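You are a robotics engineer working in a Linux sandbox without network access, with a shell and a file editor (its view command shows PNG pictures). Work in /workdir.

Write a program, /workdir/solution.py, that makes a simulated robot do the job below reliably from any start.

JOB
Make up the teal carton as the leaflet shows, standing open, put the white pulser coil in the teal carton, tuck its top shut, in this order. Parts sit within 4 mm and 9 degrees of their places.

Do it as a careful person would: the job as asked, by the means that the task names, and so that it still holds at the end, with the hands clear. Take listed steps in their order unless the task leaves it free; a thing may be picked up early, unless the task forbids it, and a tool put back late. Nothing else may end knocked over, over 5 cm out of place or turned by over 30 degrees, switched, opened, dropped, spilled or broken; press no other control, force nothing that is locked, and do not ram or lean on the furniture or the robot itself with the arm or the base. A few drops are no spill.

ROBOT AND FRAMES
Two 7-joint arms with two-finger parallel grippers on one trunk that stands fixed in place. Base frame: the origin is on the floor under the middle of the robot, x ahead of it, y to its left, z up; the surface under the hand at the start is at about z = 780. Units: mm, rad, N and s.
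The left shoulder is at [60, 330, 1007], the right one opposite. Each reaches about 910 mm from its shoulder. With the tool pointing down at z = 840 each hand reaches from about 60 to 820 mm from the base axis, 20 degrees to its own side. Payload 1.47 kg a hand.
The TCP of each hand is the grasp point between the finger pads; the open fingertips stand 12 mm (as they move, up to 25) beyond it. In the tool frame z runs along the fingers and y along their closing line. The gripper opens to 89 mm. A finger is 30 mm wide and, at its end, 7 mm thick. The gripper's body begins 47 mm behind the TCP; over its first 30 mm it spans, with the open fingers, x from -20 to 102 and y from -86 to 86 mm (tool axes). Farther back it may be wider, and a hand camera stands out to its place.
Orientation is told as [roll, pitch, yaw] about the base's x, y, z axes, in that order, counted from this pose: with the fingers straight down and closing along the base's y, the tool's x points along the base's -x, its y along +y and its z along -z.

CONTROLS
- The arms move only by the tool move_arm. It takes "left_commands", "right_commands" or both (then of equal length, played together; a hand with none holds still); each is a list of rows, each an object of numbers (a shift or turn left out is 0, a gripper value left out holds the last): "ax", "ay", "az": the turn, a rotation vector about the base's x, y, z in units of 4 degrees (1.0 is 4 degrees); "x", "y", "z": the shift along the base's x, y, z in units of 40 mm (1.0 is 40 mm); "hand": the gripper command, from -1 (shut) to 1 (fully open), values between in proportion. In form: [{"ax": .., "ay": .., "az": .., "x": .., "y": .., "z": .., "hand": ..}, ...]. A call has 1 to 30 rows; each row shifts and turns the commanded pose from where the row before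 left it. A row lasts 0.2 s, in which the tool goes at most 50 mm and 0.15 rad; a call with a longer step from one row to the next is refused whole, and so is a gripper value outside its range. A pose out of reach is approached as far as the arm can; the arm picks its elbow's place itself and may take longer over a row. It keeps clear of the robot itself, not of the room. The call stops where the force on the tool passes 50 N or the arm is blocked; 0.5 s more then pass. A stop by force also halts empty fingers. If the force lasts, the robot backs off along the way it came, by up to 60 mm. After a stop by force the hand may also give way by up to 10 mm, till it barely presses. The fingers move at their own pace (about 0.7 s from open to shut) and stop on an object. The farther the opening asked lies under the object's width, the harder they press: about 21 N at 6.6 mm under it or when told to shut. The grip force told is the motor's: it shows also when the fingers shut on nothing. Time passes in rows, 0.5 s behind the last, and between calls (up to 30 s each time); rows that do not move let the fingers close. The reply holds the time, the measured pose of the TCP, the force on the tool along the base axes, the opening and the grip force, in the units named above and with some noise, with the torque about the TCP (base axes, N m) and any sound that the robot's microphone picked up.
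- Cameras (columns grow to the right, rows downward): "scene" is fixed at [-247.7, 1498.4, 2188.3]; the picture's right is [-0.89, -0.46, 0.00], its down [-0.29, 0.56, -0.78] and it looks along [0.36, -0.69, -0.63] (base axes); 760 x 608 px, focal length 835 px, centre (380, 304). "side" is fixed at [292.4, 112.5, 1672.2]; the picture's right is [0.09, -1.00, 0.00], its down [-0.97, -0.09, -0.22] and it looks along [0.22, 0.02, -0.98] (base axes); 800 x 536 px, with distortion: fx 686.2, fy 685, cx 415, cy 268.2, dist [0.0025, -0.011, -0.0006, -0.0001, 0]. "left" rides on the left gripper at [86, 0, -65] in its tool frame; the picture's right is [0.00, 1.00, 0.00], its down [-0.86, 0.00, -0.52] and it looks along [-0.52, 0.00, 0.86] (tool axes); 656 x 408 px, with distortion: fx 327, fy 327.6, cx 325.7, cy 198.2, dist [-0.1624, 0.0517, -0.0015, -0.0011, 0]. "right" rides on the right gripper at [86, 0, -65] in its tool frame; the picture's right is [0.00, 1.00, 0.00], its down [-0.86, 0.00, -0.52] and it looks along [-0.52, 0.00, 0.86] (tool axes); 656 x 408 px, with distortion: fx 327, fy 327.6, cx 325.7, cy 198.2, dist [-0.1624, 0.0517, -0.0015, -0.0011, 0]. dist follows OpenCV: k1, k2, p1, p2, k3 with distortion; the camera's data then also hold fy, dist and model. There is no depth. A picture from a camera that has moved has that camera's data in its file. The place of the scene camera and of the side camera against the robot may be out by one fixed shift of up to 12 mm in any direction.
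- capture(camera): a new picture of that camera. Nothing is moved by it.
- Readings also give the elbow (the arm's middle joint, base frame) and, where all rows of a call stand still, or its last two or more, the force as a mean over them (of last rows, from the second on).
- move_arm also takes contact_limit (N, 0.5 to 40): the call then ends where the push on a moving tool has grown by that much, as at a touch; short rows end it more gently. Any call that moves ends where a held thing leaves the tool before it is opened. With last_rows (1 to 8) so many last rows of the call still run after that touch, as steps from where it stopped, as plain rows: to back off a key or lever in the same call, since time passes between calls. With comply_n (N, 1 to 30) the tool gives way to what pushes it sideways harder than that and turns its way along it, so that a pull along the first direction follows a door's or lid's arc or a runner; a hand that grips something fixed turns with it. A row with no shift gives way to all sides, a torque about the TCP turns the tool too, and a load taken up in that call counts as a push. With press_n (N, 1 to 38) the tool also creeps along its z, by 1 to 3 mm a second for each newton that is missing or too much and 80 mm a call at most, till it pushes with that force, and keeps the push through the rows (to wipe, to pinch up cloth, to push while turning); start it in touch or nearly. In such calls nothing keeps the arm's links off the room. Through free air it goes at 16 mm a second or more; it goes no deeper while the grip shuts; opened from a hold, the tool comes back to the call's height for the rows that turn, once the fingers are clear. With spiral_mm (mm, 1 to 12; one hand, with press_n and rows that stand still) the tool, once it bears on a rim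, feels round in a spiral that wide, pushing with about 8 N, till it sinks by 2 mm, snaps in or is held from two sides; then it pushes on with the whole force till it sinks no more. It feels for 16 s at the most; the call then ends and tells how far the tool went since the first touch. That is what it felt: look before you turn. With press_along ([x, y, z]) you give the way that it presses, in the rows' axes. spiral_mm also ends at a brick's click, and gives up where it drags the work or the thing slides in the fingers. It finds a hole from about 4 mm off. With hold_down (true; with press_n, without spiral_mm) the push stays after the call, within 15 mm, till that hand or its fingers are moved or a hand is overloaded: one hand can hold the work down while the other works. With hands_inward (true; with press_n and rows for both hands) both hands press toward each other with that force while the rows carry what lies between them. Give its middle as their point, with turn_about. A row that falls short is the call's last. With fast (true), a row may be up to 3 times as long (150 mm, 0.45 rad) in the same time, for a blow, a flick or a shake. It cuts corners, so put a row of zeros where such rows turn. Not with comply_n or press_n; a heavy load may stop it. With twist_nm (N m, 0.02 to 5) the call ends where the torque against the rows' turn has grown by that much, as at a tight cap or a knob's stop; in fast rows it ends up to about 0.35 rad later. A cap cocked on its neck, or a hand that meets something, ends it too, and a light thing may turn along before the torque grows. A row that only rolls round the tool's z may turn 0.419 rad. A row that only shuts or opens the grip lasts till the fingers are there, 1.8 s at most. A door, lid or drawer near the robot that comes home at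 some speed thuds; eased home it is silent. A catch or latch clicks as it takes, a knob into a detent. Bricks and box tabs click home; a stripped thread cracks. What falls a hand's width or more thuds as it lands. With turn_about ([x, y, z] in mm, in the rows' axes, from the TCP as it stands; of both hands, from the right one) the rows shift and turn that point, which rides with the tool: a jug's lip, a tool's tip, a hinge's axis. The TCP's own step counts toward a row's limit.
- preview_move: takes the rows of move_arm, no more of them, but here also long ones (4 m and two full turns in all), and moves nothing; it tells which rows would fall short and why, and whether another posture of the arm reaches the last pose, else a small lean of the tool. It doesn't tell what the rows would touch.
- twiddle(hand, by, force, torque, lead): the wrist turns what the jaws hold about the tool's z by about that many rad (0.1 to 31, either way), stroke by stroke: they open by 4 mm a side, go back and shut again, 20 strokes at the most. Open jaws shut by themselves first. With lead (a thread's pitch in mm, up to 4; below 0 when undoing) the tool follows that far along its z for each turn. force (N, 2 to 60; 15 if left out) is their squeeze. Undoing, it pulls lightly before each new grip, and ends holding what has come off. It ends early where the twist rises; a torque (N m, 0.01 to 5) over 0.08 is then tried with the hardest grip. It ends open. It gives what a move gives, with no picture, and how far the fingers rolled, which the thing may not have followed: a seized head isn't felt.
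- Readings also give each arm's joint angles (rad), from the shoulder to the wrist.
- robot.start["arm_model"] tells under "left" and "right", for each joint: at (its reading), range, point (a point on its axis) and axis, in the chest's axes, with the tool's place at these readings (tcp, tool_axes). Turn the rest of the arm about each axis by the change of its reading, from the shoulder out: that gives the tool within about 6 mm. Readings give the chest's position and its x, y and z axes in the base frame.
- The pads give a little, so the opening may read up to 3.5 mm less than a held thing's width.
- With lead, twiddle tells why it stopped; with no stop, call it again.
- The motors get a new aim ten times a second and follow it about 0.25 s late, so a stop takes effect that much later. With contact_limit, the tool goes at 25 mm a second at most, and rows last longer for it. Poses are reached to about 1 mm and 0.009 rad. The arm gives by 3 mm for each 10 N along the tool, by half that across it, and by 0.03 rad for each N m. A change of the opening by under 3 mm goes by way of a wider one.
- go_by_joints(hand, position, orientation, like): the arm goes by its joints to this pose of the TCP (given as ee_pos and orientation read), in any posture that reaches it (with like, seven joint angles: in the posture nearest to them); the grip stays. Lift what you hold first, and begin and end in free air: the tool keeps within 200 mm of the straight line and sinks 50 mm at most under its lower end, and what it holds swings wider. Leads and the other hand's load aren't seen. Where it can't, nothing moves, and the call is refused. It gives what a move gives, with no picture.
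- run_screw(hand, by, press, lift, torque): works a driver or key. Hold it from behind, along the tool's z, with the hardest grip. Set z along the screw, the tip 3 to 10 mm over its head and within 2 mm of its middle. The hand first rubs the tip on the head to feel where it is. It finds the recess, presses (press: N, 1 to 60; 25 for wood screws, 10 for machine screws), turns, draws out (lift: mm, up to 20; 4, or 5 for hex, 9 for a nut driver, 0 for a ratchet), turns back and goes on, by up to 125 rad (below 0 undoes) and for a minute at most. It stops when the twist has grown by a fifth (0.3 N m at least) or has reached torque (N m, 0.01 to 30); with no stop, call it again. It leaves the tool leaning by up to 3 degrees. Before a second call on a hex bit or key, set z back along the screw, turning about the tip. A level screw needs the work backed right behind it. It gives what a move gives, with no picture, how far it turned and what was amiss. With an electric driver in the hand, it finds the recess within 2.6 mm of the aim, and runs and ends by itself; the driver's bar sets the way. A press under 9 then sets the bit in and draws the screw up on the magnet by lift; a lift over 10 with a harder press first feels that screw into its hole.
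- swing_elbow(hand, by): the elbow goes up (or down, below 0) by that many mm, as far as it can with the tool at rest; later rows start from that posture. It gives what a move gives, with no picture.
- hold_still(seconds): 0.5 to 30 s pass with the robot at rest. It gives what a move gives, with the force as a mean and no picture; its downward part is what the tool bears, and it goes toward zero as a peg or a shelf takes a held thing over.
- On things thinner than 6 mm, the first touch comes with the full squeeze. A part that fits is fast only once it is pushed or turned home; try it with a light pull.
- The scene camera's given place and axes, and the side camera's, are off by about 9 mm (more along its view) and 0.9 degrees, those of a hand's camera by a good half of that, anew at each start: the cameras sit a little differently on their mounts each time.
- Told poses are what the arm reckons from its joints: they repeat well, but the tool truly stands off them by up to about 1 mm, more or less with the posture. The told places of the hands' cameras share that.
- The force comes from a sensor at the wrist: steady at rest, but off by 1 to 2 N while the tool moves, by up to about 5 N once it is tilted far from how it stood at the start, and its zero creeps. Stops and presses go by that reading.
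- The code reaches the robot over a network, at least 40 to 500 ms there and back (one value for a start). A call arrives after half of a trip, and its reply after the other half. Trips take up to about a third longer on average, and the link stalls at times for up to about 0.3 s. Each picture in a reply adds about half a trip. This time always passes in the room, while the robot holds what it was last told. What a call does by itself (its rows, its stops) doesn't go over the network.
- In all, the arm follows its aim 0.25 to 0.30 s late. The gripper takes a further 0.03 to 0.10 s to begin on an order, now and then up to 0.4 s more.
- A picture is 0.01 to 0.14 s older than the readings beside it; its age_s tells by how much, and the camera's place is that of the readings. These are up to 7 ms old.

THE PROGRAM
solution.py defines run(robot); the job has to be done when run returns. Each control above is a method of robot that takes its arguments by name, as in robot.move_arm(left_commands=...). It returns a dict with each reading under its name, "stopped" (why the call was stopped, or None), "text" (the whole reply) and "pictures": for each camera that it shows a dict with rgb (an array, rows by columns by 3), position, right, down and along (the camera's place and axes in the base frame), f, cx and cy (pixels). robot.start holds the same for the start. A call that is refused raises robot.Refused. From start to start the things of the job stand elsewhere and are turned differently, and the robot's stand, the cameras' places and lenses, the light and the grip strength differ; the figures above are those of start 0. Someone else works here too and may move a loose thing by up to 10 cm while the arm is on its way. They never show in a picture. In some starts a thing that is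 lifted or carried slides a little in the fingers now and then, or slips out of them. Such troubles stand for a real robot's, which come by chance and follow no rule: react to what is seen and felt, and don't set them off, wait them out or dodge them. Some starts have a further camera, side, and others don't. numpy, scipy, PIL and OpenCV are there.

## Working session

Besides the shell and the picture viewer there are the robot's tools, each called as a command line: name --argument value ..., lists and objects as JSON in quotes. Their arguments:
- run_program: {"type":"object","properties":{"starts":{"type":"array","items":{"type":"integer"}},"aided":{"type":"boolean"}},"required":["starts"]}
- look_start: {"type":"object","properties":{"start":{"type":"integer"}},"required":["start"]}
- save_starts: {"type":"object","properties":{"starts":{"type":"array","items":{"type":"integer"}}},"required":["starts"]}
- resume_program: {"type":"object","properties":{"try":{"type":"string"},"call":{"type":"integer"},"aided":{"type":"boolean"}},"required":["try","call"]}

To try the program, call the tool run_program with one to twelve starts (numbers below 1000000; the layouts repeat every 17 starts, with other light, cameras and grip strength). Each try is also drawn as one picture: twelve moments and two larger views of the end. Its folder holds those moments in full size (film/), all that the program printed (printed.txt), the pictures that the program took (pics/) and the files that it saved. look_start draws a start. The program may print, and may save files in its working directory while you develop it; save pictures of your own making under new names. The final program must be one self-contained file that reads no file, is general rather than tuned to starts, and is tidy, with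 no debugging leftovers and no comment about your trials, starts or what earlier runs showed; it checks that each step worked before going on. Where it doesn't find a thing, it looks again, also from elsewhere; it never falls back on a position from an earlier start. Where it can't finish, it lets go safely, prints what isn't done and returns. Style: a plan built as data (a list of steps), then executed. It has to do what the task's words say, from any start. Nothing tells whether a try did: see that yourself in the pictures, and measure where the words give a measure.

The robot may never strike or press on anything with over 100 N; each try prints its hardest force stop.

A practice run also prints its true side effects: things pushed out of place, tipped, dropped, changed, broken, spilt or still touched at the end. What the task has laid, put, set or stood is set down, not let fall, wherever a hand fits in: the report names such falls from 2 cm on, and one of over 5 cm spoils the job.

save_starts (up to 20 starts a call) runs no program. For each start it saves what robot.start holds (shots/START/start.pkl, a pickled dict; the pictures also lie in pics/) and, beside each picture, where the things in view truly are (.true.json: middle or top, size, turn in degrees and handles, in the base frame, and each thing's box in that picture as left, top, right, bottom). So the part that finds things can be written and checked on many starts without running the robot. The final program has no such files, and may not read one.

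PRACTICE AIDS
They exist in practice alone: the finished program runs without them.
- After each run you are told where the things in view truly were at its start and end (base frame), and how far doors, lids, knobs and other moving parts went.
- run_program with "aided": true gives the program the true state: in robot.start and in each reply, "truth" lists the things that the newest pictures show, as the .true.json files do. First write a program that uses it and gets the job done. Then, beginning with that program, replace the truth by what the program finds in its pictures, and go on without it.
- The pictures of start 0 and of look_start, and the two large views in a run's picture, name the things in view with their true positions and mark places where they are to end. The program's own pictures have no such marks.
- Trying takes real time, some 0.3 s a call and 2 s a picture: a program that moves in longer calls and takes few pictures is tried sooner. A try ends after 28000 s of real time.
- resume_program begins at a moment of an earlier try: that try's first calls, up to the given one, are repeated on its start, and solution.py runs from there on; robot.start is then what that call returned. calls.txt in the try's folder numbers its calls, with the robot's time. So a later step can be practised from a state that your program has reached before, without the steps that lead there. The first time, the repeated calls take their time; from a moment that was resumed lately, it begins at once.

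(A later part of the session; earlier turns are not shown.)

```bash
cd /workdir; cat src/c_see.py
```

```text
# ---------------------------------------------------------------- pictures

class View:
    """A hand camera's picture, freed of distortion and colour cast, with the camera's place."""

    def __init__(self, picture, mount):
        self.mount = mount             # shared by all views of one camera
        axes = np.column_stack([picture[name] for name in ("right", "down", "along")])
        self.told = pose(Rotation.from_matrix(axes).as_matrix(), picture["position"])
        lens = np.array([[picture["f"], 0, picture["cx"]],
                         [0, picture.get("fy", picture["f"]), picture["cy"]], [0, 0, 1]])
        raw = np.asarray(picture["rgb"], np.float32)
        pale = raw[(raw.min(2) > np.maximum(0.6 * raw.max(2), 60)) & (raw.max(2) < 250)]
        if len(pale) > 1000:
            raw = raw / np.median(pale / pale.mean(1, keepdims=True), 0)
        border = 40
        self.lens = lens + np.outer((border, border, 0), Z)
        self.size = (raw.shape[1] + 2 * border, raw.shape[0] + 2 * border)
        maps = cv2.initUndistortRectifyMap(lens, np.array(picture.get("dist", [0.0] * 5), float),
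                                           None, self.lens, self.size, cv2.CV_32FC1)
        self.rgb = cv2.remap(raw, *maps, cv2.INTER_LINEAR, borderMode=cv2.BORDER_REPLICATE)
        self.valid = cv2.remap(np.ones(raw.shape[:2], np.float32), *maps, cv2.INTER_NEAREST)
        self.blue = cv2.GaussianBlur(self.rgb[..., 2] - self.rgb[..., 0], (0, 0), 0.8)
        self.tint = self.blue / (cv2.GaussianBlur(self.rgb.max(2), (0, 0), 0.8) + 25)
        self.ink = np.clip((self.tint - 0.1) / 0.2, 0, 1) * self.valid

    @property
    def camera(self):
        return self.told @ nudge(self.mount)

    def project(self, points):
        rays = apply(inv(self.camera), points) @ self.lens.T
        return rays[..., :2] / np.maximum(rays[..., 2:], 1)

    def on_level(self, pixel, height):
        """The point at that height which a pixel shows."""
        ray = self.camera[:3, :3] @ np.linalg.solve(self.lens, np.r_[pixel, 1])
        return self.camera[:3, 3] + ray * (height - self.camera[2, 3]) / min(ray[2], -1e-3)

    def flatten(self, image, F, reach, scale):
        """The image as seen square on the plane z = 0 of the frame F, scale pixels to the mm."""
        steps = np.arange(-round(reach * scale), round(reach * scale) + 1) / scale
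        x, y = np.meshgrid(steps, steps)
        return sample(image, self.project(apply(F, np.dstack([x, y, 0 * x]))))


def disc(radius):
    return cv2.getStructuringElement(cv2.MORPH_ELLIPSE, (2 * radius + 1, 2 * radius + 1))


def sample(image, pixels):
    grid = np.float32(pixels).reshape(len(pixels), -1, 2)
    return cv2.remap(image, grid, None, cv2.INTER_LINEAR).reshape(pixels.shape[:-1] + image.shape[2:])


def finger_miss(views, T, gap):
    """How much longer than they are the fingers look, with the TCP at T in the last view."""
    misses = []
    for side in (-1, 1):
        tip = inv(views[-1].told) @ T @ pose(frame(X, Y), (15, side * (gap / 2 + 4), finger_length(gap) - BEVEL))
        shade = sum(view.flatten(np.log(view.rgb.mean(2) + 15), view.told @ tip, 5, 6)[:, 21:40].mean(1)
                    for view in views)
        misses.append(np.argmax(shade[6:] - shade[:-6]) / 6 - 4.5)
    return np.mean(misses)


# ---------------------------------------------------------------- the carton in pictures

@dataclass(frozen=True)
class Carton:
    """Where the carton is and how it is folded; an end is the angles of lid, tuck and dust flaps."""
    K: np.ndarray
    corner: float = 90
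    top: tuple = (0, 0, 0)
    bottom: tuple = (0, 0, 0)

    def changed(self, by):
        """The carton shifted (3 values), turned (3), sheared (1), with top and bottom folded (2 each)."""
        return Carton(self.K @ nudge(by), self.corner + by[6],
                      tuple(self.top + np.r_[by[7:9], 0]), tuple(self.bottom + np.r_[by[9:11], 0]))

    def panels(self):
        """Corners of all panels, anticlockwise from outside, and the ink on each."""
        corners, inks = [], []

        def add(F, outline, ink):
            corners.append(apply(F, [(x, y, CARD) for x, y in outline]))
            inks.append(ink)

        def strip(start, end, root, tip):
            return [(root[0], start), (root[1], start), (tip[1], end), (tip[0], end)]

        slant = rot(Y, self.corner) @ Z
        front = pose(frame(X, -Z), HALF * slant)
        side = pose(frame(np.cross(slant, Y), slant), HALF * Z)
        half_turn, upside_down, full = pose(rot(Y, 180)), pose(rot(Z, 180)), (-HALF, HALF)
        back, label = half_turn @ front, half_turn @ side
        add(front, strip(-HALF, HALF, full, full), TEAL)
        add(back, strip(-HALF, HALF, full, full), TEAL)
        add(side, strip(-21.4, 21.4, full, full), TEAL)
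        for quarter, (end, width) in enumerate(2 * ((21.4, HALF), (HALF, 21.4))):
            add(label @ pose(rot(Z, 90 * quarter)), strip(16.8, end, (-16.8, 16.8), (-width, width)), TEAL)
        add(label, strip(-16.8, 16.8, (-16.8, 16.8), (-16.8, 16.8)), PLAIN)
        for wall, turn, (lid, tuck, flap) in ((back, BASE, self.top), (front, upside_down, self.bottom)):
            F = wall @ turn @ pose(rot(X, -lid), (0, 22.5, 0))
            root, tip, ink = (8.9, 15.7, TEAL) if wall is back else (HALF, HALF, NAVY)
            add(F, strip(0, LID, (-HALF, root), (-HALF, tip)), ink)
            add(F, strip(0, LID, (root, HALF), (tip, HALF)), PLAIN)
            add(F @ pose(rot(X, -tuck), (0, LID, 0)), strip(0, TUCK, (-20.8, 20.8), (-19, 19)), ink)
            for root in (side, label):
                F = root @ turn @ pose(rot(X, -flap), (0, 21.6, 0))
                add(F, strip(0, FLAP, (-21, 21), (-18, 18)), PLAIN)
        return apply(self.K, corners), np.array(inks)

    def resting(self):
        """The ways that it can come to rest on a side or on its bottom, as its poses over a floor at z = 0."""
        hull = ConvexHull(replace(self, K=BASE).panels()[0].reshape(-1, 3), qhull_options="QJ").equations
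        slant = rot(Y, self.corner) @ Z
        for way in (slant, -slant, Z, -Z, -Y):
            for _ in range(4):
                plane = hull[np.argmax(hull[:, :3] @ way / -hull[:, 3])]
                way = plane[:3]
            yield pose(down(0) @ frame(way, X + 0.1 * Y).T, -plane[3] * Z)

    @property
    def upright(self):
        return self.K[2, 1] > 0.9

    @property
    def quarter(self):
        """By how many quarter turns a lying carton is rolled from lying on its label."""
        side = self.K[2, :3] @ rot(Y, self.corner - 90) @ Z
        return int(np.argmax([side, self.K[2, 0], -side, -self.K[2, 0]]))


def paint(shape, pixels, depth, values):
    """An image of panels, the nearer over the farther, each with its value on its outside."""
    along = np.roll(pixels, -1, 1) - pixels
    outside = (pixels[..., 0] * along[..., 1] - pixels[..., 1] * along[..., 0]).sum(1) < 0
    image, pixels = np.zeros(shape, np.float32), np.int32(pixels.clip(-4e3, 4e3) * 16)
    for i in np.argsort(-depth):
        cv2.fillConvexPoly(image, pixels[i], float(values[i] * outside[i]), shift=4)
    return image


class Outline:
    """Points along the border of the print, as far as one view shows it."""

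    def __init__(self, view, carton):
        self.view = view
        corners, inks = carton.panels()
        pixels = view.project(corners)
        depth = np.linalg.norm(corners.mean(1) - view.camera[:3, 3], axis=1)
        owner = paint(view.size[::-1], pixels, depth, (inks != PLAIN) * np.arange(1, len(inks) + 1))
        along = np.roll(pixels, -1, 1) - pixels
        lengths = np.linalg.norm(np.roll(corners, -1, 1) - corners, axis=2)
        spots = np.array([(i, j, t) for i in range(len(corners)) for j in range(4)
                          for t in np.arange(3.5, lengths[i, j] - 3, 2) / lengths[i, j]])
        self.panel, self.edge, self.part = spots[:, 0].astype(int), spots[:, 1].astype(int), spots[:, 2:]
        way = along[self.panel, self.edge]
        self.normal = way[:, ::-1] * (-1, 1) / (np.linalg.norm(way, axis=1, keepdims=True) + 1e-9)
        probes = self.across(self.pixels(corners), np.array([-1.2, 2.0, 4.0]))
        owners = sample(owner, probes.round())
        keep = (owners[:, 0] == self.panel + 1) & (owners[:, 1:].max(1) == 0)
        keep &= sample(view.valid, probes).min(1) > 0.99
        for name in ("panel", "edge", "part", "normal"):
            setattr(self, name, getattr(self, name)[keep])

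    def points(self, corners):
        start, end = corners[self.panel, self.edge], corners[self.panel, (self.edge + 1) % 4]
        return start + (end - start) * self.part

    def pixels(self, corners):
        return self.view.project(self.points(corners))

    def across(self, pixels, steps):
        return pixels[..., None, :] + self.normal[:, None] * steps[:, None]

    def contrast(self, pixels, width):
        """How much more ink lies just inside these places than just outside, from -1 to 1."""
        inside, outside = (sample(self.view.ink, pixels + self.normal * way) for way in (-width, width))
        return (inside - outside).mean(-1)

    def seek(self, corners, reach):
        """Where the print ends, searched that many pixels across the border; and whether it does."""
        pixels = self.pixels(corners)
        steps = np.arange(-reach - 2, reach + 2.1, 0.5)
        probes = self.across(pixels, steps)
        blue, tint = sample(self.view.blue, probes), sample(self.view.tint, probes)
        red = sample(self.view.rgb[..., 0], probes)
        fall = blue[:, :-4] - blue[:, 4:]
        fall += np.minimum(0.5 * abs(red[:, :-4] - red[:, 4:]), 2 * np.maximum(fall, 0))
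        rows = np.arange(len(pixels))
        best = 2 + np.argmax(fall[:, 2:-2] * (1 - 0.5 * (steps[4:-4] / reach) ** 2), 1)
        before, peak, after = (fall[rows, best + k] for k in (-2, 0, 2))
        offset = steps[best + 2] + 0.5 * (after - before) / np.maximum(2 * peak - before - after, 1e-3)
        found = (peak >= np.maximum(before, after)) & (peak > 4)
        found &= tint[rows, best - 2] - tint[rows, np.minimum(best + 6, len(steps) - 1)] > 0.08
        return pixels + self.normal * (offset * found)[:, None], found


def fit(views, carton, doubt, calibrate=None, reach=16):
    """Bring the carton's model onto the pictures. doubt tells how far each value of
    Carton.changed may be off; calibrate is a camera's mount that is to be solved as well.
    Returns the carton and the share of its border that the pictures confirm."""
    doubt = np.r_[doubt, np.zeros(11 - len(doubt)), MOUNT_DOUBT if calibrate is not None else []]
    free = np.flatnonzero(doubt)
    values = np.r_[np.zeros(11), calibrate if calibrate is not None else []]

    def model(trial):
        if calibrate is not None:
            calibrate[:] = trial[11:]
        return carton.changed(trial)

    def misses(trial):
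        corners = model(trial).panels()[0]
        return np.concatenate([((o.pixels(corners) - aim) * o.normal).sum(1)
                               for o, (aim, _) in zip(outlines, targets)])

    for reach in np.geomspace(reach, 2, 10).round():
        outlines = [o for o in (Outline(view, model(values)) for view in views) if len(o.panel)]
        if not outlines:
            return carton, 0.0
        corners = model(values).panels()[0]
        targets = [o.seek(corners, reach) for o in outlines]
        found = np.concatenate([ok for _, ok in targets])
        miss = misses(values)
        slopes = np.column_stack([(misses(values + 0.1 * np.eye(len(values))[i]) - miss) / 0.1 for i in free])
        step = np.zeros(len(free))
        for _ in range(5):
            weight = found / (1 + ((miss + slopes @ step) / (reach / 3)) ** 2) / 4
            prior = doubt[free] ** -2.0
            step = -np.linalg.solve(slopes.T * weight @ slopes + np.diag(prior),
                                    slopes.T * weight @ miss + prior * values[free])
        values[free] += step
    return model(values), float(np.mean(found & (abs(miss + slopes @ step) < 1.5)))


def search(view, cartons, reach, step):
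    """Slide each of these cartons over the table; returns the score and the carton that match best."""
    steps = np.arange(-reach, reach + 1e-6, step)
    moves = np.array([(x, y, 0) for x in steps for y in steps])
    best = (0.0, cartons[0])
    for carton in cartons:
        outline = Outline(view, carton)
        if len(outline.panel) < 20:
            continue
        points = outline.points(carton.panels()[0])
        width = step * view.lens[0, 0] / np.linalg.norm(points.mean(0) - view.camera[:3, 3])
        scores = outline.contrast(view.project(points + moves[:, None]), max(width, 2))
        if scores.max() > best[0]:
            best = (scores.max(), replace(carton, K=shift(carton.K, moves[scores.argmax()])))
    return best


def refit(views, carton):
    """Fit a lying carton that may have slid, turned or sheared a good deal; returns it, and its
    likeness to the pictures."""
    shut, fits = carton.bottom[0] > 80, []
    for shear in (0,) if shut else (0, -20, -40, -65, 20):
        sheared = carton.changed(np.r_[0, 0, 0, 0, -shear * (carton.quarter % 2 == 0), 0, shear, np.zeros(4)])
        guesses = [replace(sheared, K=about(carton.K[:3, 3], Z, turn) @ sheared.K) for turn in (-16, -8, 0, 8, 16)]
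        fits.append(fit(views, search(views[0], guesses, 30, 3)[1], (5, 5, 3, 2, 10, 5, 12 * (not shut), 6, 0, 6)))
    best = max(fits, key=lambda found: found[1])[0]
    return best, np.mean([Imprint(view, best.K[:3, 3]).likeness(*best.panels()) for view in views])


class Imprint:
    """The teal and the navy ink that a view shows round a place, on a coarse grid."""
    REACH, SCALE, SLACK = 90, 0.5, 16

    def __init__(self, view, place):
        self.eye = view.camera[:3, 3]
        self.F = pose(frame(place - self.eye, view.camera[:3, 0]), place)
        red, green, blue = cv2.GaussianBlur(view.rgb, (0, 0), 1.5).transpose(2, 0, 1)
        navy = np.clip(2.5 * (blue - green) / (abs(blue - red) + 5) - 0.8, 0, 1)
        ink = np.maximum(view.ink, np.clip((view.tint - 0.04) / 0.06, 0, 1) * np.clip((125 - blue) / 25, 0, 1))
        ink = cv2.morphologyEx(ink * view.valid, cv2.MORPH_CLOSE, disc(3))
        self.seen, ink, navy = (view.flatten(image, self.F, self.REACH, self.SCALE) for image in (view.valid, ink, navy))
        labels = cv2.connectedComponents(np.uint8(ink > 0.2))[1]
        self.ink = ink * np.isin(labels, labels[30:-30, 30:-30]) * (labels > 0)
        self.navy = self.ink * navy

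    def draw(self, corners, inks):
        rays = (corners - self.eye) @ self.F[:3, :3]
        cells = rays[..., :2] / rays[..., 2:] * np.linalg.norm(self.F[:3, 3] - self.eye) + self.REACH
        return paint(self.seen.shape, cells * self.SCALE, (rays.mean(1) ** 2).sum(1), inks) * (self.seen > 0.5)

    def offset(self, corners, inks):
        """How far the print seen lies off that of these panels, across the line of sight."""
        padded = np.pad(np.float32(self.ink), self.SLACK)
        overlap = cv2.matchTemplate(padded, np.float32(self.draw(corners, inks) > 0), cv2.TM_CCORR)
        return (np.array(cv2.minMaxLoc(overlap)[3]) - self.SLACK) / self.SCALE

    def likeness(self, corners, inks):
        """How well the print on these panels covers what is seen, from 0 to 1."""
        drawn = self.draw(corners, inks)
        both = (self.ink - self.navy / 2)[drawn == TEAL].sum() + (self.ink + self.navy)[drawn == NAVY].sum() / 2
        return both / (self.ink.sum() + np.count_nonzero(drawn) - both + 1)


def locate(views, carton, place):
    """Find how the carton has come to rest near a place; returns it, and its likeness to the pictures."""
    imprints, guesses, shut = [Imprint(view, place) for view in views], [], carton.bottom[0] > 80
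    triangulate = np.linalg.pinv(np.concatenate([imprint.F[:3, :2].T for imprint in imprints]))
    for corner in (90,) if shut else (6, 28, 62, 90, 118):
        shape = replace(carton, K=BASE, corner=corner)
        corners, inks = shape.panels()
        for posed, yaw in product(shape.resting(), range(0, 360, 15)):
            K = pose(rot(Z, yaw), [*place[:2], TABLE]) @ posed
            by = triangulate @ np.concatenate([imprint.offset(apply(K, corners), inks) for imprint in imprints])
            K = shift(K, np.r_[by[:2], np.clip(by[2], 0, REST)])
            guesses.append((sum(imprint.likeness(apply(K, corners), inks) for imprint in imprints), replace(shape, K=K)))
    fits = [fit(views, guess, (6, 6, 6, 8, 10, 8, 10 * (not shut), 8, 8, 8, 8), reach=10)[0]
            for _, guess in sorted(guesses, key=lambda guess: -guess[0])[:10]]
    scores = [np.mean([imprint.likeness(*found.panels()) for imprint in imprints]) for found in fits]
    return fits[np.argmax(scores)], max(scores)


def folds(view, carton, end, lids=range(-87, 31, 3), tucks=range(0, 131, 13)):
    """The carton with the lid and tuck of one end at the angles that the picture shows."""
    def evidence(trial):
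        outline = Outline(view, trial)
        if not len(outline.panel):
            return 0
        return (outline.contrast(outline.pixels(trial.panels()[0]), 2.5) - 0.35) * len(outline.panel)

    dust = getattr(carton, end)[2]
    best = max((replace(carton, **{end: (lid, tuck, dust)}) for lid, tuck in product(lids, tucks)), key=evidence)
    doubt = np.zeros(11)
    doubt[FOLDS[end]] = 4, 12
    return fit([view], best, doubt, reach=5)[0]


def cut_edges(view, E):
    """The angles of a half-shut lid and of its tuck, from the way that their bright cut edges run."""
    def ridge(F, along, taper, slack):
        along, aside = np.meshgrid(along, np.arange(-slack, slack + 0.01, 0.1))
        lines = [np.dstack([aside + x, -taper * along ** 2, along]) for x in (-0.8, 0, 0.8)]
        red = sample(view.rgb[..., 0], view.project(apply(F, lines)))
        return (2 * red[1] - red[0] - red[2]).mean(1).max()

    def hinge(angle):
        return E @ pose(rot(Y, angle), (-HALF, HALF, 0.5))

    def crease(angle):
        return hinge(lid) @ pose(rot(Y, angle), (0, -1.2, LID))

    lid = max(np.arange(48, 80, 0.25), key=lambda angle: ridge(hinge(angle), np.arange(28, 41, 0.5), 0, 0))
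    return lid, max(np.arange(60, 131, 0.5),
                    key=lambda angle: ridge(crease(angle), np.arange(1.5, 7.5, 0.4), 1 / 128, 1.2))


def patches(view, height):
    """Middles of the strongly coloured patches that are about as large as the carton."""
    vivid = cv2.morphologyEx(np.uint8((view.tint > 0.3) * view.valid), cv2.MORPH_CLOSE, disc(3))
    _, _, stats, middles = cv2.connectedComponentsWithStats(vivid)
    for area, middle in zip(stats[1:, cv2.CC_STAT_AREA], middles[1:]):
        point = view.on_level(middle, height)
        scale = np.linalg.norm(point - view.camera[:3, 3]) / view.lens[0, 0]
        if 300 < area * scale ** 2 < 20000 and np.linalg.norm(point[:2]) < 900:
            yield point


def lying(place, yaw, corner, floor=TABLE + REST):
    """The carton lying on its front if it is flat, else on its label, opened by that angle."""
    tip = 90 if corner < 15 else 90 - corner
    height = floor + CARD + HALF * np.sin(np.radians(corner))
    return Carton(pose(rot(Z, yaw) @ rot(Y, tip), [*place[:2], height]), corner)


# ---------------------------------------------------------------- the coil in pictures

def spot_coil(view, F, reach, count=1):
    """The best matches of the coil's two copper pins and the stud between them in the plane z = 0
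    of the frame F, as pairs of a score and a frame whose x runs through the pins."""
    scale = 1 if reach > 60 else 3
    rgb = cv2.GaussianBlur(view.flatten(view.rgb * view.valid[..., None], F, reach, scale), (0, 0), 0.9 * scale)
    light = rgb.max(2) + 25
    copper = np.maximum(rgb @ np.float32([1, -0.7, -0.3]) / light, -0.03)

    def around(image, offset):
        return [cv2.warpAffine(image, np.c_[np.eye(2), way * scale * offset[:2]], image.shape[::-1],
                               borderMode=cv2.BORDER_REPLICATE) for way in (1, -1)]

    best, angle = np.full(copper.shape, -1.0), np.zeros(copper.shape)
    for yaw in np.arange(0, 180, 15 if scale == 1 else 3):
        along, aside, _ = rot(Z, yaw).T
        pins = around(copper, PIN * along)
        plain = np.max(around(copper, 7 * aside) + [copper], 0)
        white = np.minimum(*around(light, 7 * aside))
        score = 0.7 * np.minimum(*pins) + 0.15 * sum(pins) - plain
        score *= 1 + 3 * np.clip(1 - light / white, 0, 0.35)
        angle[score > best] = yaw
        best = np.maximum(best, score)
    matches = []
    for _ in range(count):
        row, column = np.unravel_index(best.argmax(), best.shape)
        place = np.r_[(np.array([column, row]) - len(best) // 2) / scale, 0]
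        matches.append((best[row, column], F @ pose(rot(Z, angle[row, column]), place)))
        cv2.circle(best, (int(column), int(row)), 30 * scale, -1, -1)
    return matches


# ---------------------------------------------------------------- the table in pictures

class TableMap:
    """How far each place on the table is from its edges and from the tall things on it."""
    F, REACH, SCALE = pose(p=(550, 0, TABLE)), 450, 0.5

    def __init__(self, views, blank):
        cells = np.mgrid[:2 * round(self.REACH * self.SCALE) + 1, :2 * round(self.REACH * self.SCALE) + 1]
        places = (np.dstack(cells[::-1]) - self.cell(blank)) / self.SCALE
        away = np.linalg.norm(places, axis=2)
        free, tall, slopes = np.zeros(away.shape, bool), np.zeros(away.shape, bool), np.zeros(places.shape)
        for view in views:
            seen = view.flatten(view.valid, self.F, self.REACH, self.SCALE) > 0.99
            rgb = view.flatten(cv2.GaussianBlur(view.rgb, (0, 0), 1), self.F, self.REACH, self.SCALE)
            light = rgb.mean(2) + 15
            hue = (rgb - rgb.mean(2, keepdims=True)) / light[..., None]
            steep = cv2.morphologyEx(np.log(light), cv2.MORPH_GRADIENT, disc(1))
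            plain = seen & (steep < 0.09) & (light > 75) & (np.ptp(hue, axis=2) < 0.2)
            plain = cv2.morphologyEx(np.uint8(plain), cv2.MORPH_OPEN, disc(6))
            labels = cv2.connectedComponents(plain)[1]
            votes = np.bincount(labels.ravel(), (plain * light ** 2 * (away < 160)).ravel())
            free |= (labels == votes.argmax()) & (plain > 0)
            redness = (hue[..., 0] - hue[..., 1]) * (seen & (light > 35) & (away > 95))
            leaflet, box = (cv2.morphologyEx(np.uint8(mask), cv2.MORPH_OPEN, disc(9))
                            for mask in (redness < -0.1, redness > 0.2))
            tall |= ((leaflet > 0) & ~free) | (cv2.dilate(box, disc(12)) > 0)
            slope = np.dstack(np.gradient(np.log(rgb[..., 2] + 15))[::-1]) * seen[..., None]
            slopes += slope / np.maximum(np.linalg.norm(slope, axis=2, keepdims=True), 0.06)
        top = cv2.morphologyEx(np.uint8(free | (away < 40)), cv2.MORPH_CLOSE, disc(25))
        _, yaw, behind_front = max((self.edge(places, slopes, yaw) for yaw in range(-60, 61)), key=lambda e: e[0])
        behind_left = self.edge(places, slopes * (places @ rot(Z, yaw)[:2, 0] < 130)[..., None], yaw - 90)[2]
        self.to_edge = cv2.distanceTransform(top * behind_front * behind_left, cv2.DIST_L2, 5) / self.SCALE
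        self.to_tall = cv2.distanceTransform(np.uint8(~tall), cv2.DIST_L2, 5) / self.SCALE

    @staticmethod
    def edge(places, slopes, yaw):
        """The clearest line across that heading where floor gives way to table, short of the blank:
        its strength, the heading, and the cells behind it."""
        way = rot(Z, yaw)[:2, 0]
        ahead = places @ way
        strength, lines = np.histogram(ahead, np.arange(-330, -40, 2), weights=slopes @ way)
        strength = np.convolve(strength, (1, 2, 1), "same")
        return strength.max(), yaw, ahead > lines[strength.argmax()]

    def cell(self, points):
        return (apply(inv(self.F), points)[..., :2] + self.REACH) * self.SCALE

    def at(self, distances, points):
        return sample(distances, self.cell(np.reshape(points, (-1, 3))))
```

```bash
cd /workdir; sed -n 1,370p src/d_job.py
```

```text
# ---------------------------------------------------------------- the job

def holder_grip(pitch, tip):
    """The left TCP in the carton frame: fingers on front and back, the hand pitched toward the top."""
    return tips(BASE, rot(X, -pitch) @ frame(-Z, Y), tip, SIDE)[0]


def across(lean=0, away=0):
    """The right hand in an end frame, closing across the lid's hinge; it leans toward the
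    tuck's side and away from the left hand."""
    return rot(X, -away) @ frame(rot(Y, lean) @ -Z, Y)


def facing(point, distance, yaw, lean=0, aside=0):
    """A hand that points at a place from that far, leaning toward its camera's side and across."""
    R = rot(Z, yaw) @ rot(Y, lean) @ rot(X, aside) @ down(0)
    return pose(R, point - R @ (25, 0, distance))


ALONG = frame(-Z, -X)                  # the right hand closing along the lid's hinge
CARRY, STEADY = holder_grip(15, (0, -3.5, -4)), holder_grip(25, (0, -3.5, 9))
UPRIGHT = pose(frame(Y, -X))           # the carton on its spot, the top lid's hinge away from the robot
INVERTED = pose(rot(X, -90))
CLEAR = pose(rot(X, -3), (0, 4, 0.6))  # keeps the right hand off the left one's camera
BETWEEN = pose(rot(X, -5), (0, -2, 1))     # the same, with the fingers between the upright dust flaps
REACHING = pose(rot(X, -8), (0, 1, 0.6))   # the same, with the fingertips over both dust flaps
ENTRY = 102                            # a tuck bent this far goes in between the wall and the dust flaps
STATION = 170                          # the carton is made up this high over the table
SHOULDER = {"left": np.array([60, 330]), "right": np.array([60, -330])}
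LOOKOUTS = ((0, (530, -20)), (30, (520, 170)), (-20, (560, -140)), (-70, (520, -20)))
CARTON, COIL = Load(SIDE, "find the carton"), Load(COIL_WIDE, "find the coil")
SIDELONG = (-0.34, -0.29, -0.17, 2.5, 1.03, 1.47, -2.24)   # the left arm with its hand level
PARKING = {"left": (pose(down(0), (380, 380, 1110)), (0.3, 0.15, 0.05, 2.0, 0.0, 1.0, 0.4)),
           "right": (pose(down(0), (400, -300, 1100)), (0.7, 0.2, 0.0, 1.6, 0.0, 1.3, 0.5))}


class Job:
    def __init__(self, robot):
        self.link = Link(robot)
        self.left, self.right = Arm(self.link, "left"), Arm(self.link, "right")
        self.views = [View(robot.start["pictures"][arm.side], arm.mount)
                      for arm in (self.right, self.left) if arm.side in robot.start["pictures"]]
        self.carton = None             # as last seen
        self.rest = self.table = self.coil = self.spot = self.station = None
        self.grip = CARRY              # the left TCP in the carton frame
        self.E = None                  # the end being worked on
        self.coil_grip = None          # the right TCP where it took the coil, and its lean
        self.packed = False            # whether the coil is in the carton

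    def park(self, arm):
        arm.rise(TABLE + 220)
        arm.swing(*PARKING[arm.side])

    def look_around(self, *likely):
        """Pictures of the table from one place after another, those of the likely places first."""
        self.park(self.right)
        self.park(self.left)
        for yaw, place in chain(((0, place[:2]) for place in likely), LOOKOUTS):
            yield self.right.look(facing(np.r_[place, TABLE], 215, yaw, -22, 15 * (place[1] > 100)))

    def set_down(self, arm, T):
        """Put a hand's load on the table with the TCP at T, and take the hand away."""
        arm.lower(T)
        arm.release(arm.load.width + 18)
        arm.back_off(85, step=15)

    # ------------------------------------------------------------ finding things

    def find_blank(self):
        for view in chain(() if self.carton else self.views, self.look_around()):
            matches = [search(view, [lying(place, yaw, 6) for yaw in range(0, 360, 10)], 24, 4)
                       for place in patches(view, TABLE + REST)]
            score, blank = max(matches, key=lambda match: match[0], default=(0, None))
            if score > 0.45:
                self.carton, share = fit([view], blank, (1, 5, 5, 6, 0, 0, 0, 3))
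                if share > 0.6:
                    self.park(self.left)
                    return
        raise Setback("the flat carton is not in sight")

    def calibrate(self, arm, poses):
        """Solve the place of a hand's camera, and that of the blank, from several views of it."""
        views = [arm.look(T) for T in poses]
        blank, share = fit(views, self.carton, (0.5, 12, 12, 4, 1, 1, 1, 3), arm.mount, reach=40)
        if share < 0.6:
            arm.mount[:] = 0
            self.park(arm)
            raise Setback("the flat carton is not where it was", "find the blank")
        arm.mount[:3] -= finger_miss(views, arm.pose, arm.gap) * arm.pose[:3, 2] @ views[-1].told[:3, :3]
        self.carton = fit(views, blank, (2, 2, 2, 1, 1, 1, 1, 3), reach=4)[0]

    def survey(self):
        place, arm = self.carton.K[:3, 3], self.right
        toward = heading(place[:2] - SHOULDER["right"])
        self.park(arm)
        way = rot(Z, toward) @ rot(Y, -30) @ -Z
        poses = [pose(frame(way, rot(Z, toward + yaw) @ X), place - 150 * way) for yaw in (-95, -10, 75)]
        self.calibrate(arm, poses)
        self.rest = level(self.carton.K)
        views = self.views[:1] + list(islice(self.look_around(), 2))
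        self.table = TableMap(views, place)
        self.find_coil(views)
        self.choose_spot()
        self.park(arm)

    def find_coil(self, views=(), likely=(), skip=()):
        """Pick out likely places in wide views, and look at each from close by."""
        arm, seen = self.right, list(skip)
        rest = apply(self.rest, [(x, 0, PIN_TOP) for x in (-25, 0, 25)])
        for view in chain(views, self.look_around(*likely)):
            for score, F in spot_coil(view, pose(p=(550, 0, TABLE + PIN_TOP)), 330, 12):
                place = F[:3, 3]
                if score < 0.06 or self.table.at(self.table.to_edge, place)[0] < 15:
                    continue
                if all(np.linalg.norm(place - other) > 25 for other in chain(seen, rest)):
                    seen.append(place)
                    toward = heading(place[:2] - SHOULDER["right"])
                    score, F = spot_coil(arm.look(facing(place, 135, toward, -18)), pose(p=place), 30)[0]
                    if score > 0.14:
                        self.coil = F
                        return
        raise Setback("the coil is not in sight")

    def recover_coil(self):
        """Look for a lost coil in the carton, then under the hand, then all over the table."""
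        under = self.right.aim[:3, 3]
        self.right.rise(TABLE + 150)
        if self.sight_contents():
            return "steady the carton"
        self.find_coil(likely=[under], skip=[self.carton.K[:3, 3]])
        return "pick up the coil"

    def look_from_three_sides(self, place):
        toward, views = heading(place[:2] - SHOULDER["right"]), []
        for turn, lean in ((-130, 32), (0, 5), (120, 32)):
            self.right.turn_to(facing(place, 180, toward + turn, lean), strict=False)
            views.append(self.right.look())
        return views

    def find_carton(self):
        """Find a carton that was dropped or moved, and see how it has come to rest."""
        last = self.left.aim if self.carton.K[2, 3] > TABLE + 60 else self.carton.K
        last, seen = np.r_[last[:2, 3], TABLE + HALF], []
        self.park(self.right)
        self.park(self.left)
        nearby = self.look_from_three_sides(last)   # from above, an open carton shows no print
        for view in chain(nearby, self.look_around()):
            for place in sorted(patches(view, TABLE + HALF), key=lambda place: np.linalg.norm(place - last)):
                off = np.linalg.norm(place - last)
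                if off > 350 or self.table.at(self.table.to_tall, place)[0] < 3:
                    continue
                if all(np.linalg.norm(place - other) > 30 for other in seen):
                    seen.append(place)
                    views = nearby if off < 40 else self.look_from_three_sides(place)
                    carton, likeness = locate(views, self.carton, place)
                    if likeness > 0.4:
                        return self.take_up(carton)
        raise Setback("the carton is not in sight")

    def take_up(self, carton):
        """Bring the hands to a carton that was found again; tells how to go on with it."""
        self.carton = carton
        if carton.upright:
            return "restand the carton"
        if self.packed:
            raise Setback("the carton has fallen over with the coil in it")
        self.park(self.right)
        self.left.turn_to((pose(down(heading(carton.K[:3, 1])), carton.K[:3, 3] + 150 * Z), 76))
        return "lift the carton"

    def choose_spot(self):
        """The place for the carton that leaves both hands the most room, near the rest, and the
        station: a place in the air near it where the right hand reaches well."""
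        def lack(have, need):
            return np.maximum(need - have, 0)

        places = np.array([(x, y, TABLE) for x in range(455, 720, 6) for y in range(-250, 250, 6)])
        rest = apply(self.rest, [(x, y, 0) for x in (-40, 0, 45) for y in (-22, 22)])
        reach = {side: np.linalg.norm(places[:, :2] - SHOULDER[side], axis=1) for side in SHOULDER}
        table, options = self.table, []
        for yaw in (-8, -2, 5, 14, 23):
            R = rot(Z, yaw)
            near = (np.r_[rest, [self.coil[:3, 3]]] - places[:, None]) @ R
            apart = np.linalg.norm(near[..., :2], axis=2)
            lane = np.hypot(lack(55, abs(near[..., 0])), lack(70, abs(near[..., 1] - 90)))
            to_edge = table.at(table.to_edge, places)
            hemmed = 5 * lack(to_edge, 40) + 0.35 * lack(to_edge, 90) + 5 * lack(750, reach["left"])
            for behind, need in ((-100, 66), (-80, 75), (0, 112), (100, 80), (200, 45), (300, 15)):
                hemmed += 2 * lack(table.at(table.to_tall, places + R @ Y * behind), need)
            cost = hemmed + 5 * lack(645, reach["right"])
            cost += 3 * lack(apart[:, :-1].min(1), 75) + 3 * lack(lane[:, :-1].min(1), 8)
            cost += 2 * lack(apart[:, -1], 95) + 2 * lack(lane[:, -1], 22)
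            cost += 1.5 * lack(self.coil_grips(places, R @ X)[1].max(0), 18)
            cost += 0.03 * np.linalg.norm(places - self.rest[:3, 3], axis=1) + 0.1 * abs(yaw - 12)
            spot = places[cost.argmin()]
            aloft = hemmed + 20 * lack(585, reach["right"]) + 0.1 * np.linalg.norm(places - spot, axis=1)
            options.append((cost.min(), pose(R, spot), pose(R, places[aloft.argmin()] + STATION * Z)))
        _, self.spot, self.station = min(options, key=lambda option: option[0])

    # ------------------------------------------------------------ opening the blank

    def sight_blank(self):
        place, yaw = self.carton.K[:3, 3], heading(self.carton.K[:3, 1])
        self.park(self.left)
        self.calibrate(self.left, [facing(place, 115, turn, lean)
                                   for turn, lean in ((yaw - 170, -18), (yaw - 85, -18), (yaw, 12), (yaw, -15))])
        self.rest = level(self.carton.K)

    def open_blank(self):
        """Squeeze the blank by its folded edges and bend it past square, so that it stays open."""
        arm, R, blank = self.left, down(90), self.carton
        diagonal = blank.K[:3, :3] @ rot(Y, blank.corner / 2) @ Z
        slope = np.degrees(np.arctan(diagonal[2] / (diagonal @ level(blank.K)[:3, 0])))
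        edge, thick = SIDE * np.cos(np.radians(blank.corner / 2)), SIDE * np.sin(np.radians(blank.corner))
        deep = 13 if blank.corner < 15 else np.clip(thick - 5, 4, 11)   # half open, it is reached over the rest's rib
        D = level(blank.K) @ pose(rot(Y, -slope), (REST + thick / 2) * Z)   # x runs from one folded edge to the other
        if np.linalg.norm((blank.K - self.rest)[:2, 3]) > 45 or blank.K[2, 3] < D[2, 3] - 7:
            raise Setback("the flat carton has slid off its rest")
        astray = apply(inv(self.rest), blank.K[:3, 3])[0]
        if blank.corner < 15 and astray > 4:
            return self.draw_back(astray)

        def near_finger(out, z, lean):
            return tips(D, rot(Y, -lean) @ R, (-edge - out, 0, z), OPEN, -1)

        def both(x, z, lean, gap):
            leaning = rot(Y, -lean) @ R
            return tips(self.rest, leaning, np.array([x, 0, z]) + 10.5 * leaning[:, 2], gap)

        arm.hover(near_finger(7, 70, 15), near_finger(5, 19, 15))
        for last in (False, True):
            seen, share = fit([arm.look()], blank, (1, 4, 4, 3, 1, 1, 3, 3))
            if share < 0.4 or np.linalg.norm((seen.K - blank.K)[:3, 3]) > 4:
                raise Setback("the flat carton has moved", "find the blank" if blank.corner < 15 else "find the carton")
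            if not last:
                arm.move(near_finger(3.5, -deep, 15), step=5, contact_limit=3)
        arm.move(near_finger(-4.5, -deep, 15), near_finger(-4.5, -deep, 6.5), near_finger(-4.5, -min(deep, 11), 0.5),
                 step=5, turn=0.03, contact_limit=6)
        arm.grip(37)
        rises = [shift(arm.aim, D[:3, :3] @ by) for by in ((0, 0, 3), (0, 0, 7), (8, 0, 39 - thick / 2))]
        arm.attempt(*rises, both(24, 58, 2, 37), step=45)
        arm.attempt(both(22, 57, 12, 37), both(18.8, 54.6, 22, 37), step=10)
        self.link.wait(1)
        arm.move(both(19, 50, 22, 48), both(17, 46, 20, 58), both(14, 44, 12, 68), both(14, 44, 0, 76),
                 step=10, turn=0.05)
        self.link.wait(1)
        self.carton = lying(apply(self.rest, (14, 0, 0)), heading(self.rest[:3, 0]), 90)
        arm.hover(shift(arm.aim, 45 * Z))

    def draw_back(self, astray):
        """Draw a flat blank that has slid along its rest back by its far edge."""
        def far_finger(out, z):
            return tips(self.rest, rot(Y, 10) @ down(90), (SIDE + out, 0, REST + z), OPEN, 1)

        arm = self.left
        arm.hover(far_finger(astray - 10, 80))
        arm.move(far_finger(astray + 5, 20), far_finger(astray + 5, -6), far_finger(1.5, -6), step=5, contact_limit=3)
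        arm.hover(far_finger(3, 5), far_finger(3, 80))
        self.carton = lying(self.rest[:3, 3], heading(self.rest[:3, 0]), 6)
        return "measure the blank"

    def lift_carton(self):
        """Take the lying carton by its upright walls and bring it to the station, bottom up."""
        arm, believed = self.left, self.carton
        place, yaw = believed.K[:3, 3], heading(believed.K[:3, 1])
        views = [arm.look((facing(place, 95, yaw, 10, aside), 76)) for aside in (-28, 0)]
        carton, likeness = refit(views, believed)
        if likeness < 0.43:
            raise Setback("the carton does not lie where it was", "find the carton")
        self.carton = carton
        if self.carton.corner < 50:
            raise Setback("the carton has folded flat again", "open the blank")
        quarter = self.carton.quarter
        grip = shift(CARRY, quarter % 2 * 10 * Y)
        place, toward_top = self.carton.K[:3, 3], self.carton.K[:3, 1]
        slope = np.clip(np.degrees(np.arcsin(toward_top[2])), -15, 30)
        T = pose(rot(Z, heading(toward_top) - 90) @ rot(X, slope), place) @ grip
        arm.move(shift(T, 25 * Z), T, step=15)
        self.take_hold(pose(rot(Y, 90 * quarter)) @ grip if quarter else CARRY)
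        arm.move(shift(T, 40 * Z), step=10)
        arm.turn_to(pose(self.station[:3, :3], place + 70 * Z) @ grip)
        arm.hover(self.station @ INVERTED @ CARRY)

    # ------------------------------------------------------------ the carton in the left hand

    def take_hold(self, grip):
        self.left.seize(CARTON, 38)
        self.grip = grip

    @property
    def held(self):
        """Where the carton should be, going by the left hand."""
        return self.left.pose @ inv(self.grip)

    def inspect(self, end, doubt=(1.5, 3, 3, 3, 1, 1, 4)):
        """Look at the held carton from both hands; returns the right one's view, and how far the
        carton is off its place."""
        arm, K = self.right, self.held
        views = [self.left.look(), arm.look(tips(K @ ENDS[end], across(away=20), (0, 15, 80), arm.opening))]
        self.carton, share = fit(views, replace(self.carton, K=K), doubt)
        self.E = self.carton.K @ ENDS[end]
        if share < 0.4:
            raise Setback("the carton is not seen in the left hand")
        off = inv(K) @ self.carton.K
        return views[1], off[:3, 3], np.degrees(rotvec(off[:3, :3]))

    def reseat(self, grip, pinch):
        """Take the carton by its sides, and let the left hand grip it anew: that squares it.
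        If the left hand is to come from another side, it makes room for the turn."""
        left, right, end = self.left, self.right, ENDS["bottom"]
        K, T, turning = self.held, left.pose, self.grip[:3, 2] @ grip[:3, 2] < 0.7
        off = inv(K) @ self.carton.K
        tilt = np.degrees(rotvec(off[:3, :3])[0])
        E = K @ pose(rot(X, tilt * (abs(tilt) > 3)), off[:3, 3] * (0, 1, 1)) @ end
        right.turn_to(tips(E, ALONG, (0, 0, 75), 60))
        right.move(tips(E, ALONG, (0, 0, 30), 60), tips(E, ALONG, (0, 0, -8.5), SIDE)[0], step=15)
        right.grip(pinch)
        left.release(66 if turning else 54)
        try:
            goal = tips(T @ inv(grip) @ end, ALONG, (0, 0, -8.5), SIDE)[0]
            if turning:
                left.back_off(55, step=15)
                right.turn_to(goal, strict=False)
                left.move(T, step=10)
            right.attempt(goal, step=3, turn=0.05)
            self.take_hold(grip)
        finally:
            right.grip(58)
            right.back_off(85, step=20)

    def square(self):
        if self.grip[:3, 2] @ CARRY[:3, 2] < 0.7:
            self.carton = replace(self.carton, K=self.held)
            self.reseat(CARRY, 42)
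        self.right.hover(tips(self.held @ ENDS["bottom"], across(away=20), (0, 60, 120), 60))
        self.inspect("bottom", (1.5, 5, 5, 6, 1, 1, 10))
        self.reseat(CARRY, 43)
        self.carton = replace(self.carton, corner=90)
        _, off, turn = self.inspect("bottom")
        if abs(self.carton.corner - 90) > 5 or abs(off).max() > 4.5 or abs(turn).max() > 4:
            raise Setback("the carton is not square in the hand")

    def roll(self, way, K):
        left, right = self.left, self.right
        right.hover(shift(right.aim, (0, -120, 40)))
        left.hover(left.aim @ pose(rot(Z, 90 * way)), self.station @ K @ STEADY)

    def turn_over(self):
        self.reseat(STEADY, 41)
        self.roll(1, UPRIGHT)
        _, off, turn = self.inspect("top")
        if abs(off).max() > 5 or abs(turn).max() > 5:
            self.roll(-1, INVERTED)
            self.inspect("bottom", (1.5, 5, 5, 6, 1, 1, 2))
            raise Setback("the carton has slid in the fingers")

    # ------------------------------------------------------------ the carton on its spot

    @property
    def standing(self):
        return shift(self.spot, (HALF + 1) * Z) @ UPRIGHT

    def stand(self):
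        left, right = self.left, self.right
        right.hover(shift(right.aim, (0, -90, 20)))
        if not left.lower(self.standing @ self.grip):
            left.hover(shift(left.aim, 90 * Z))
            self.coil = shift(self.spot, PIN_TOP * Z)   # nothing else is loose on the table
```

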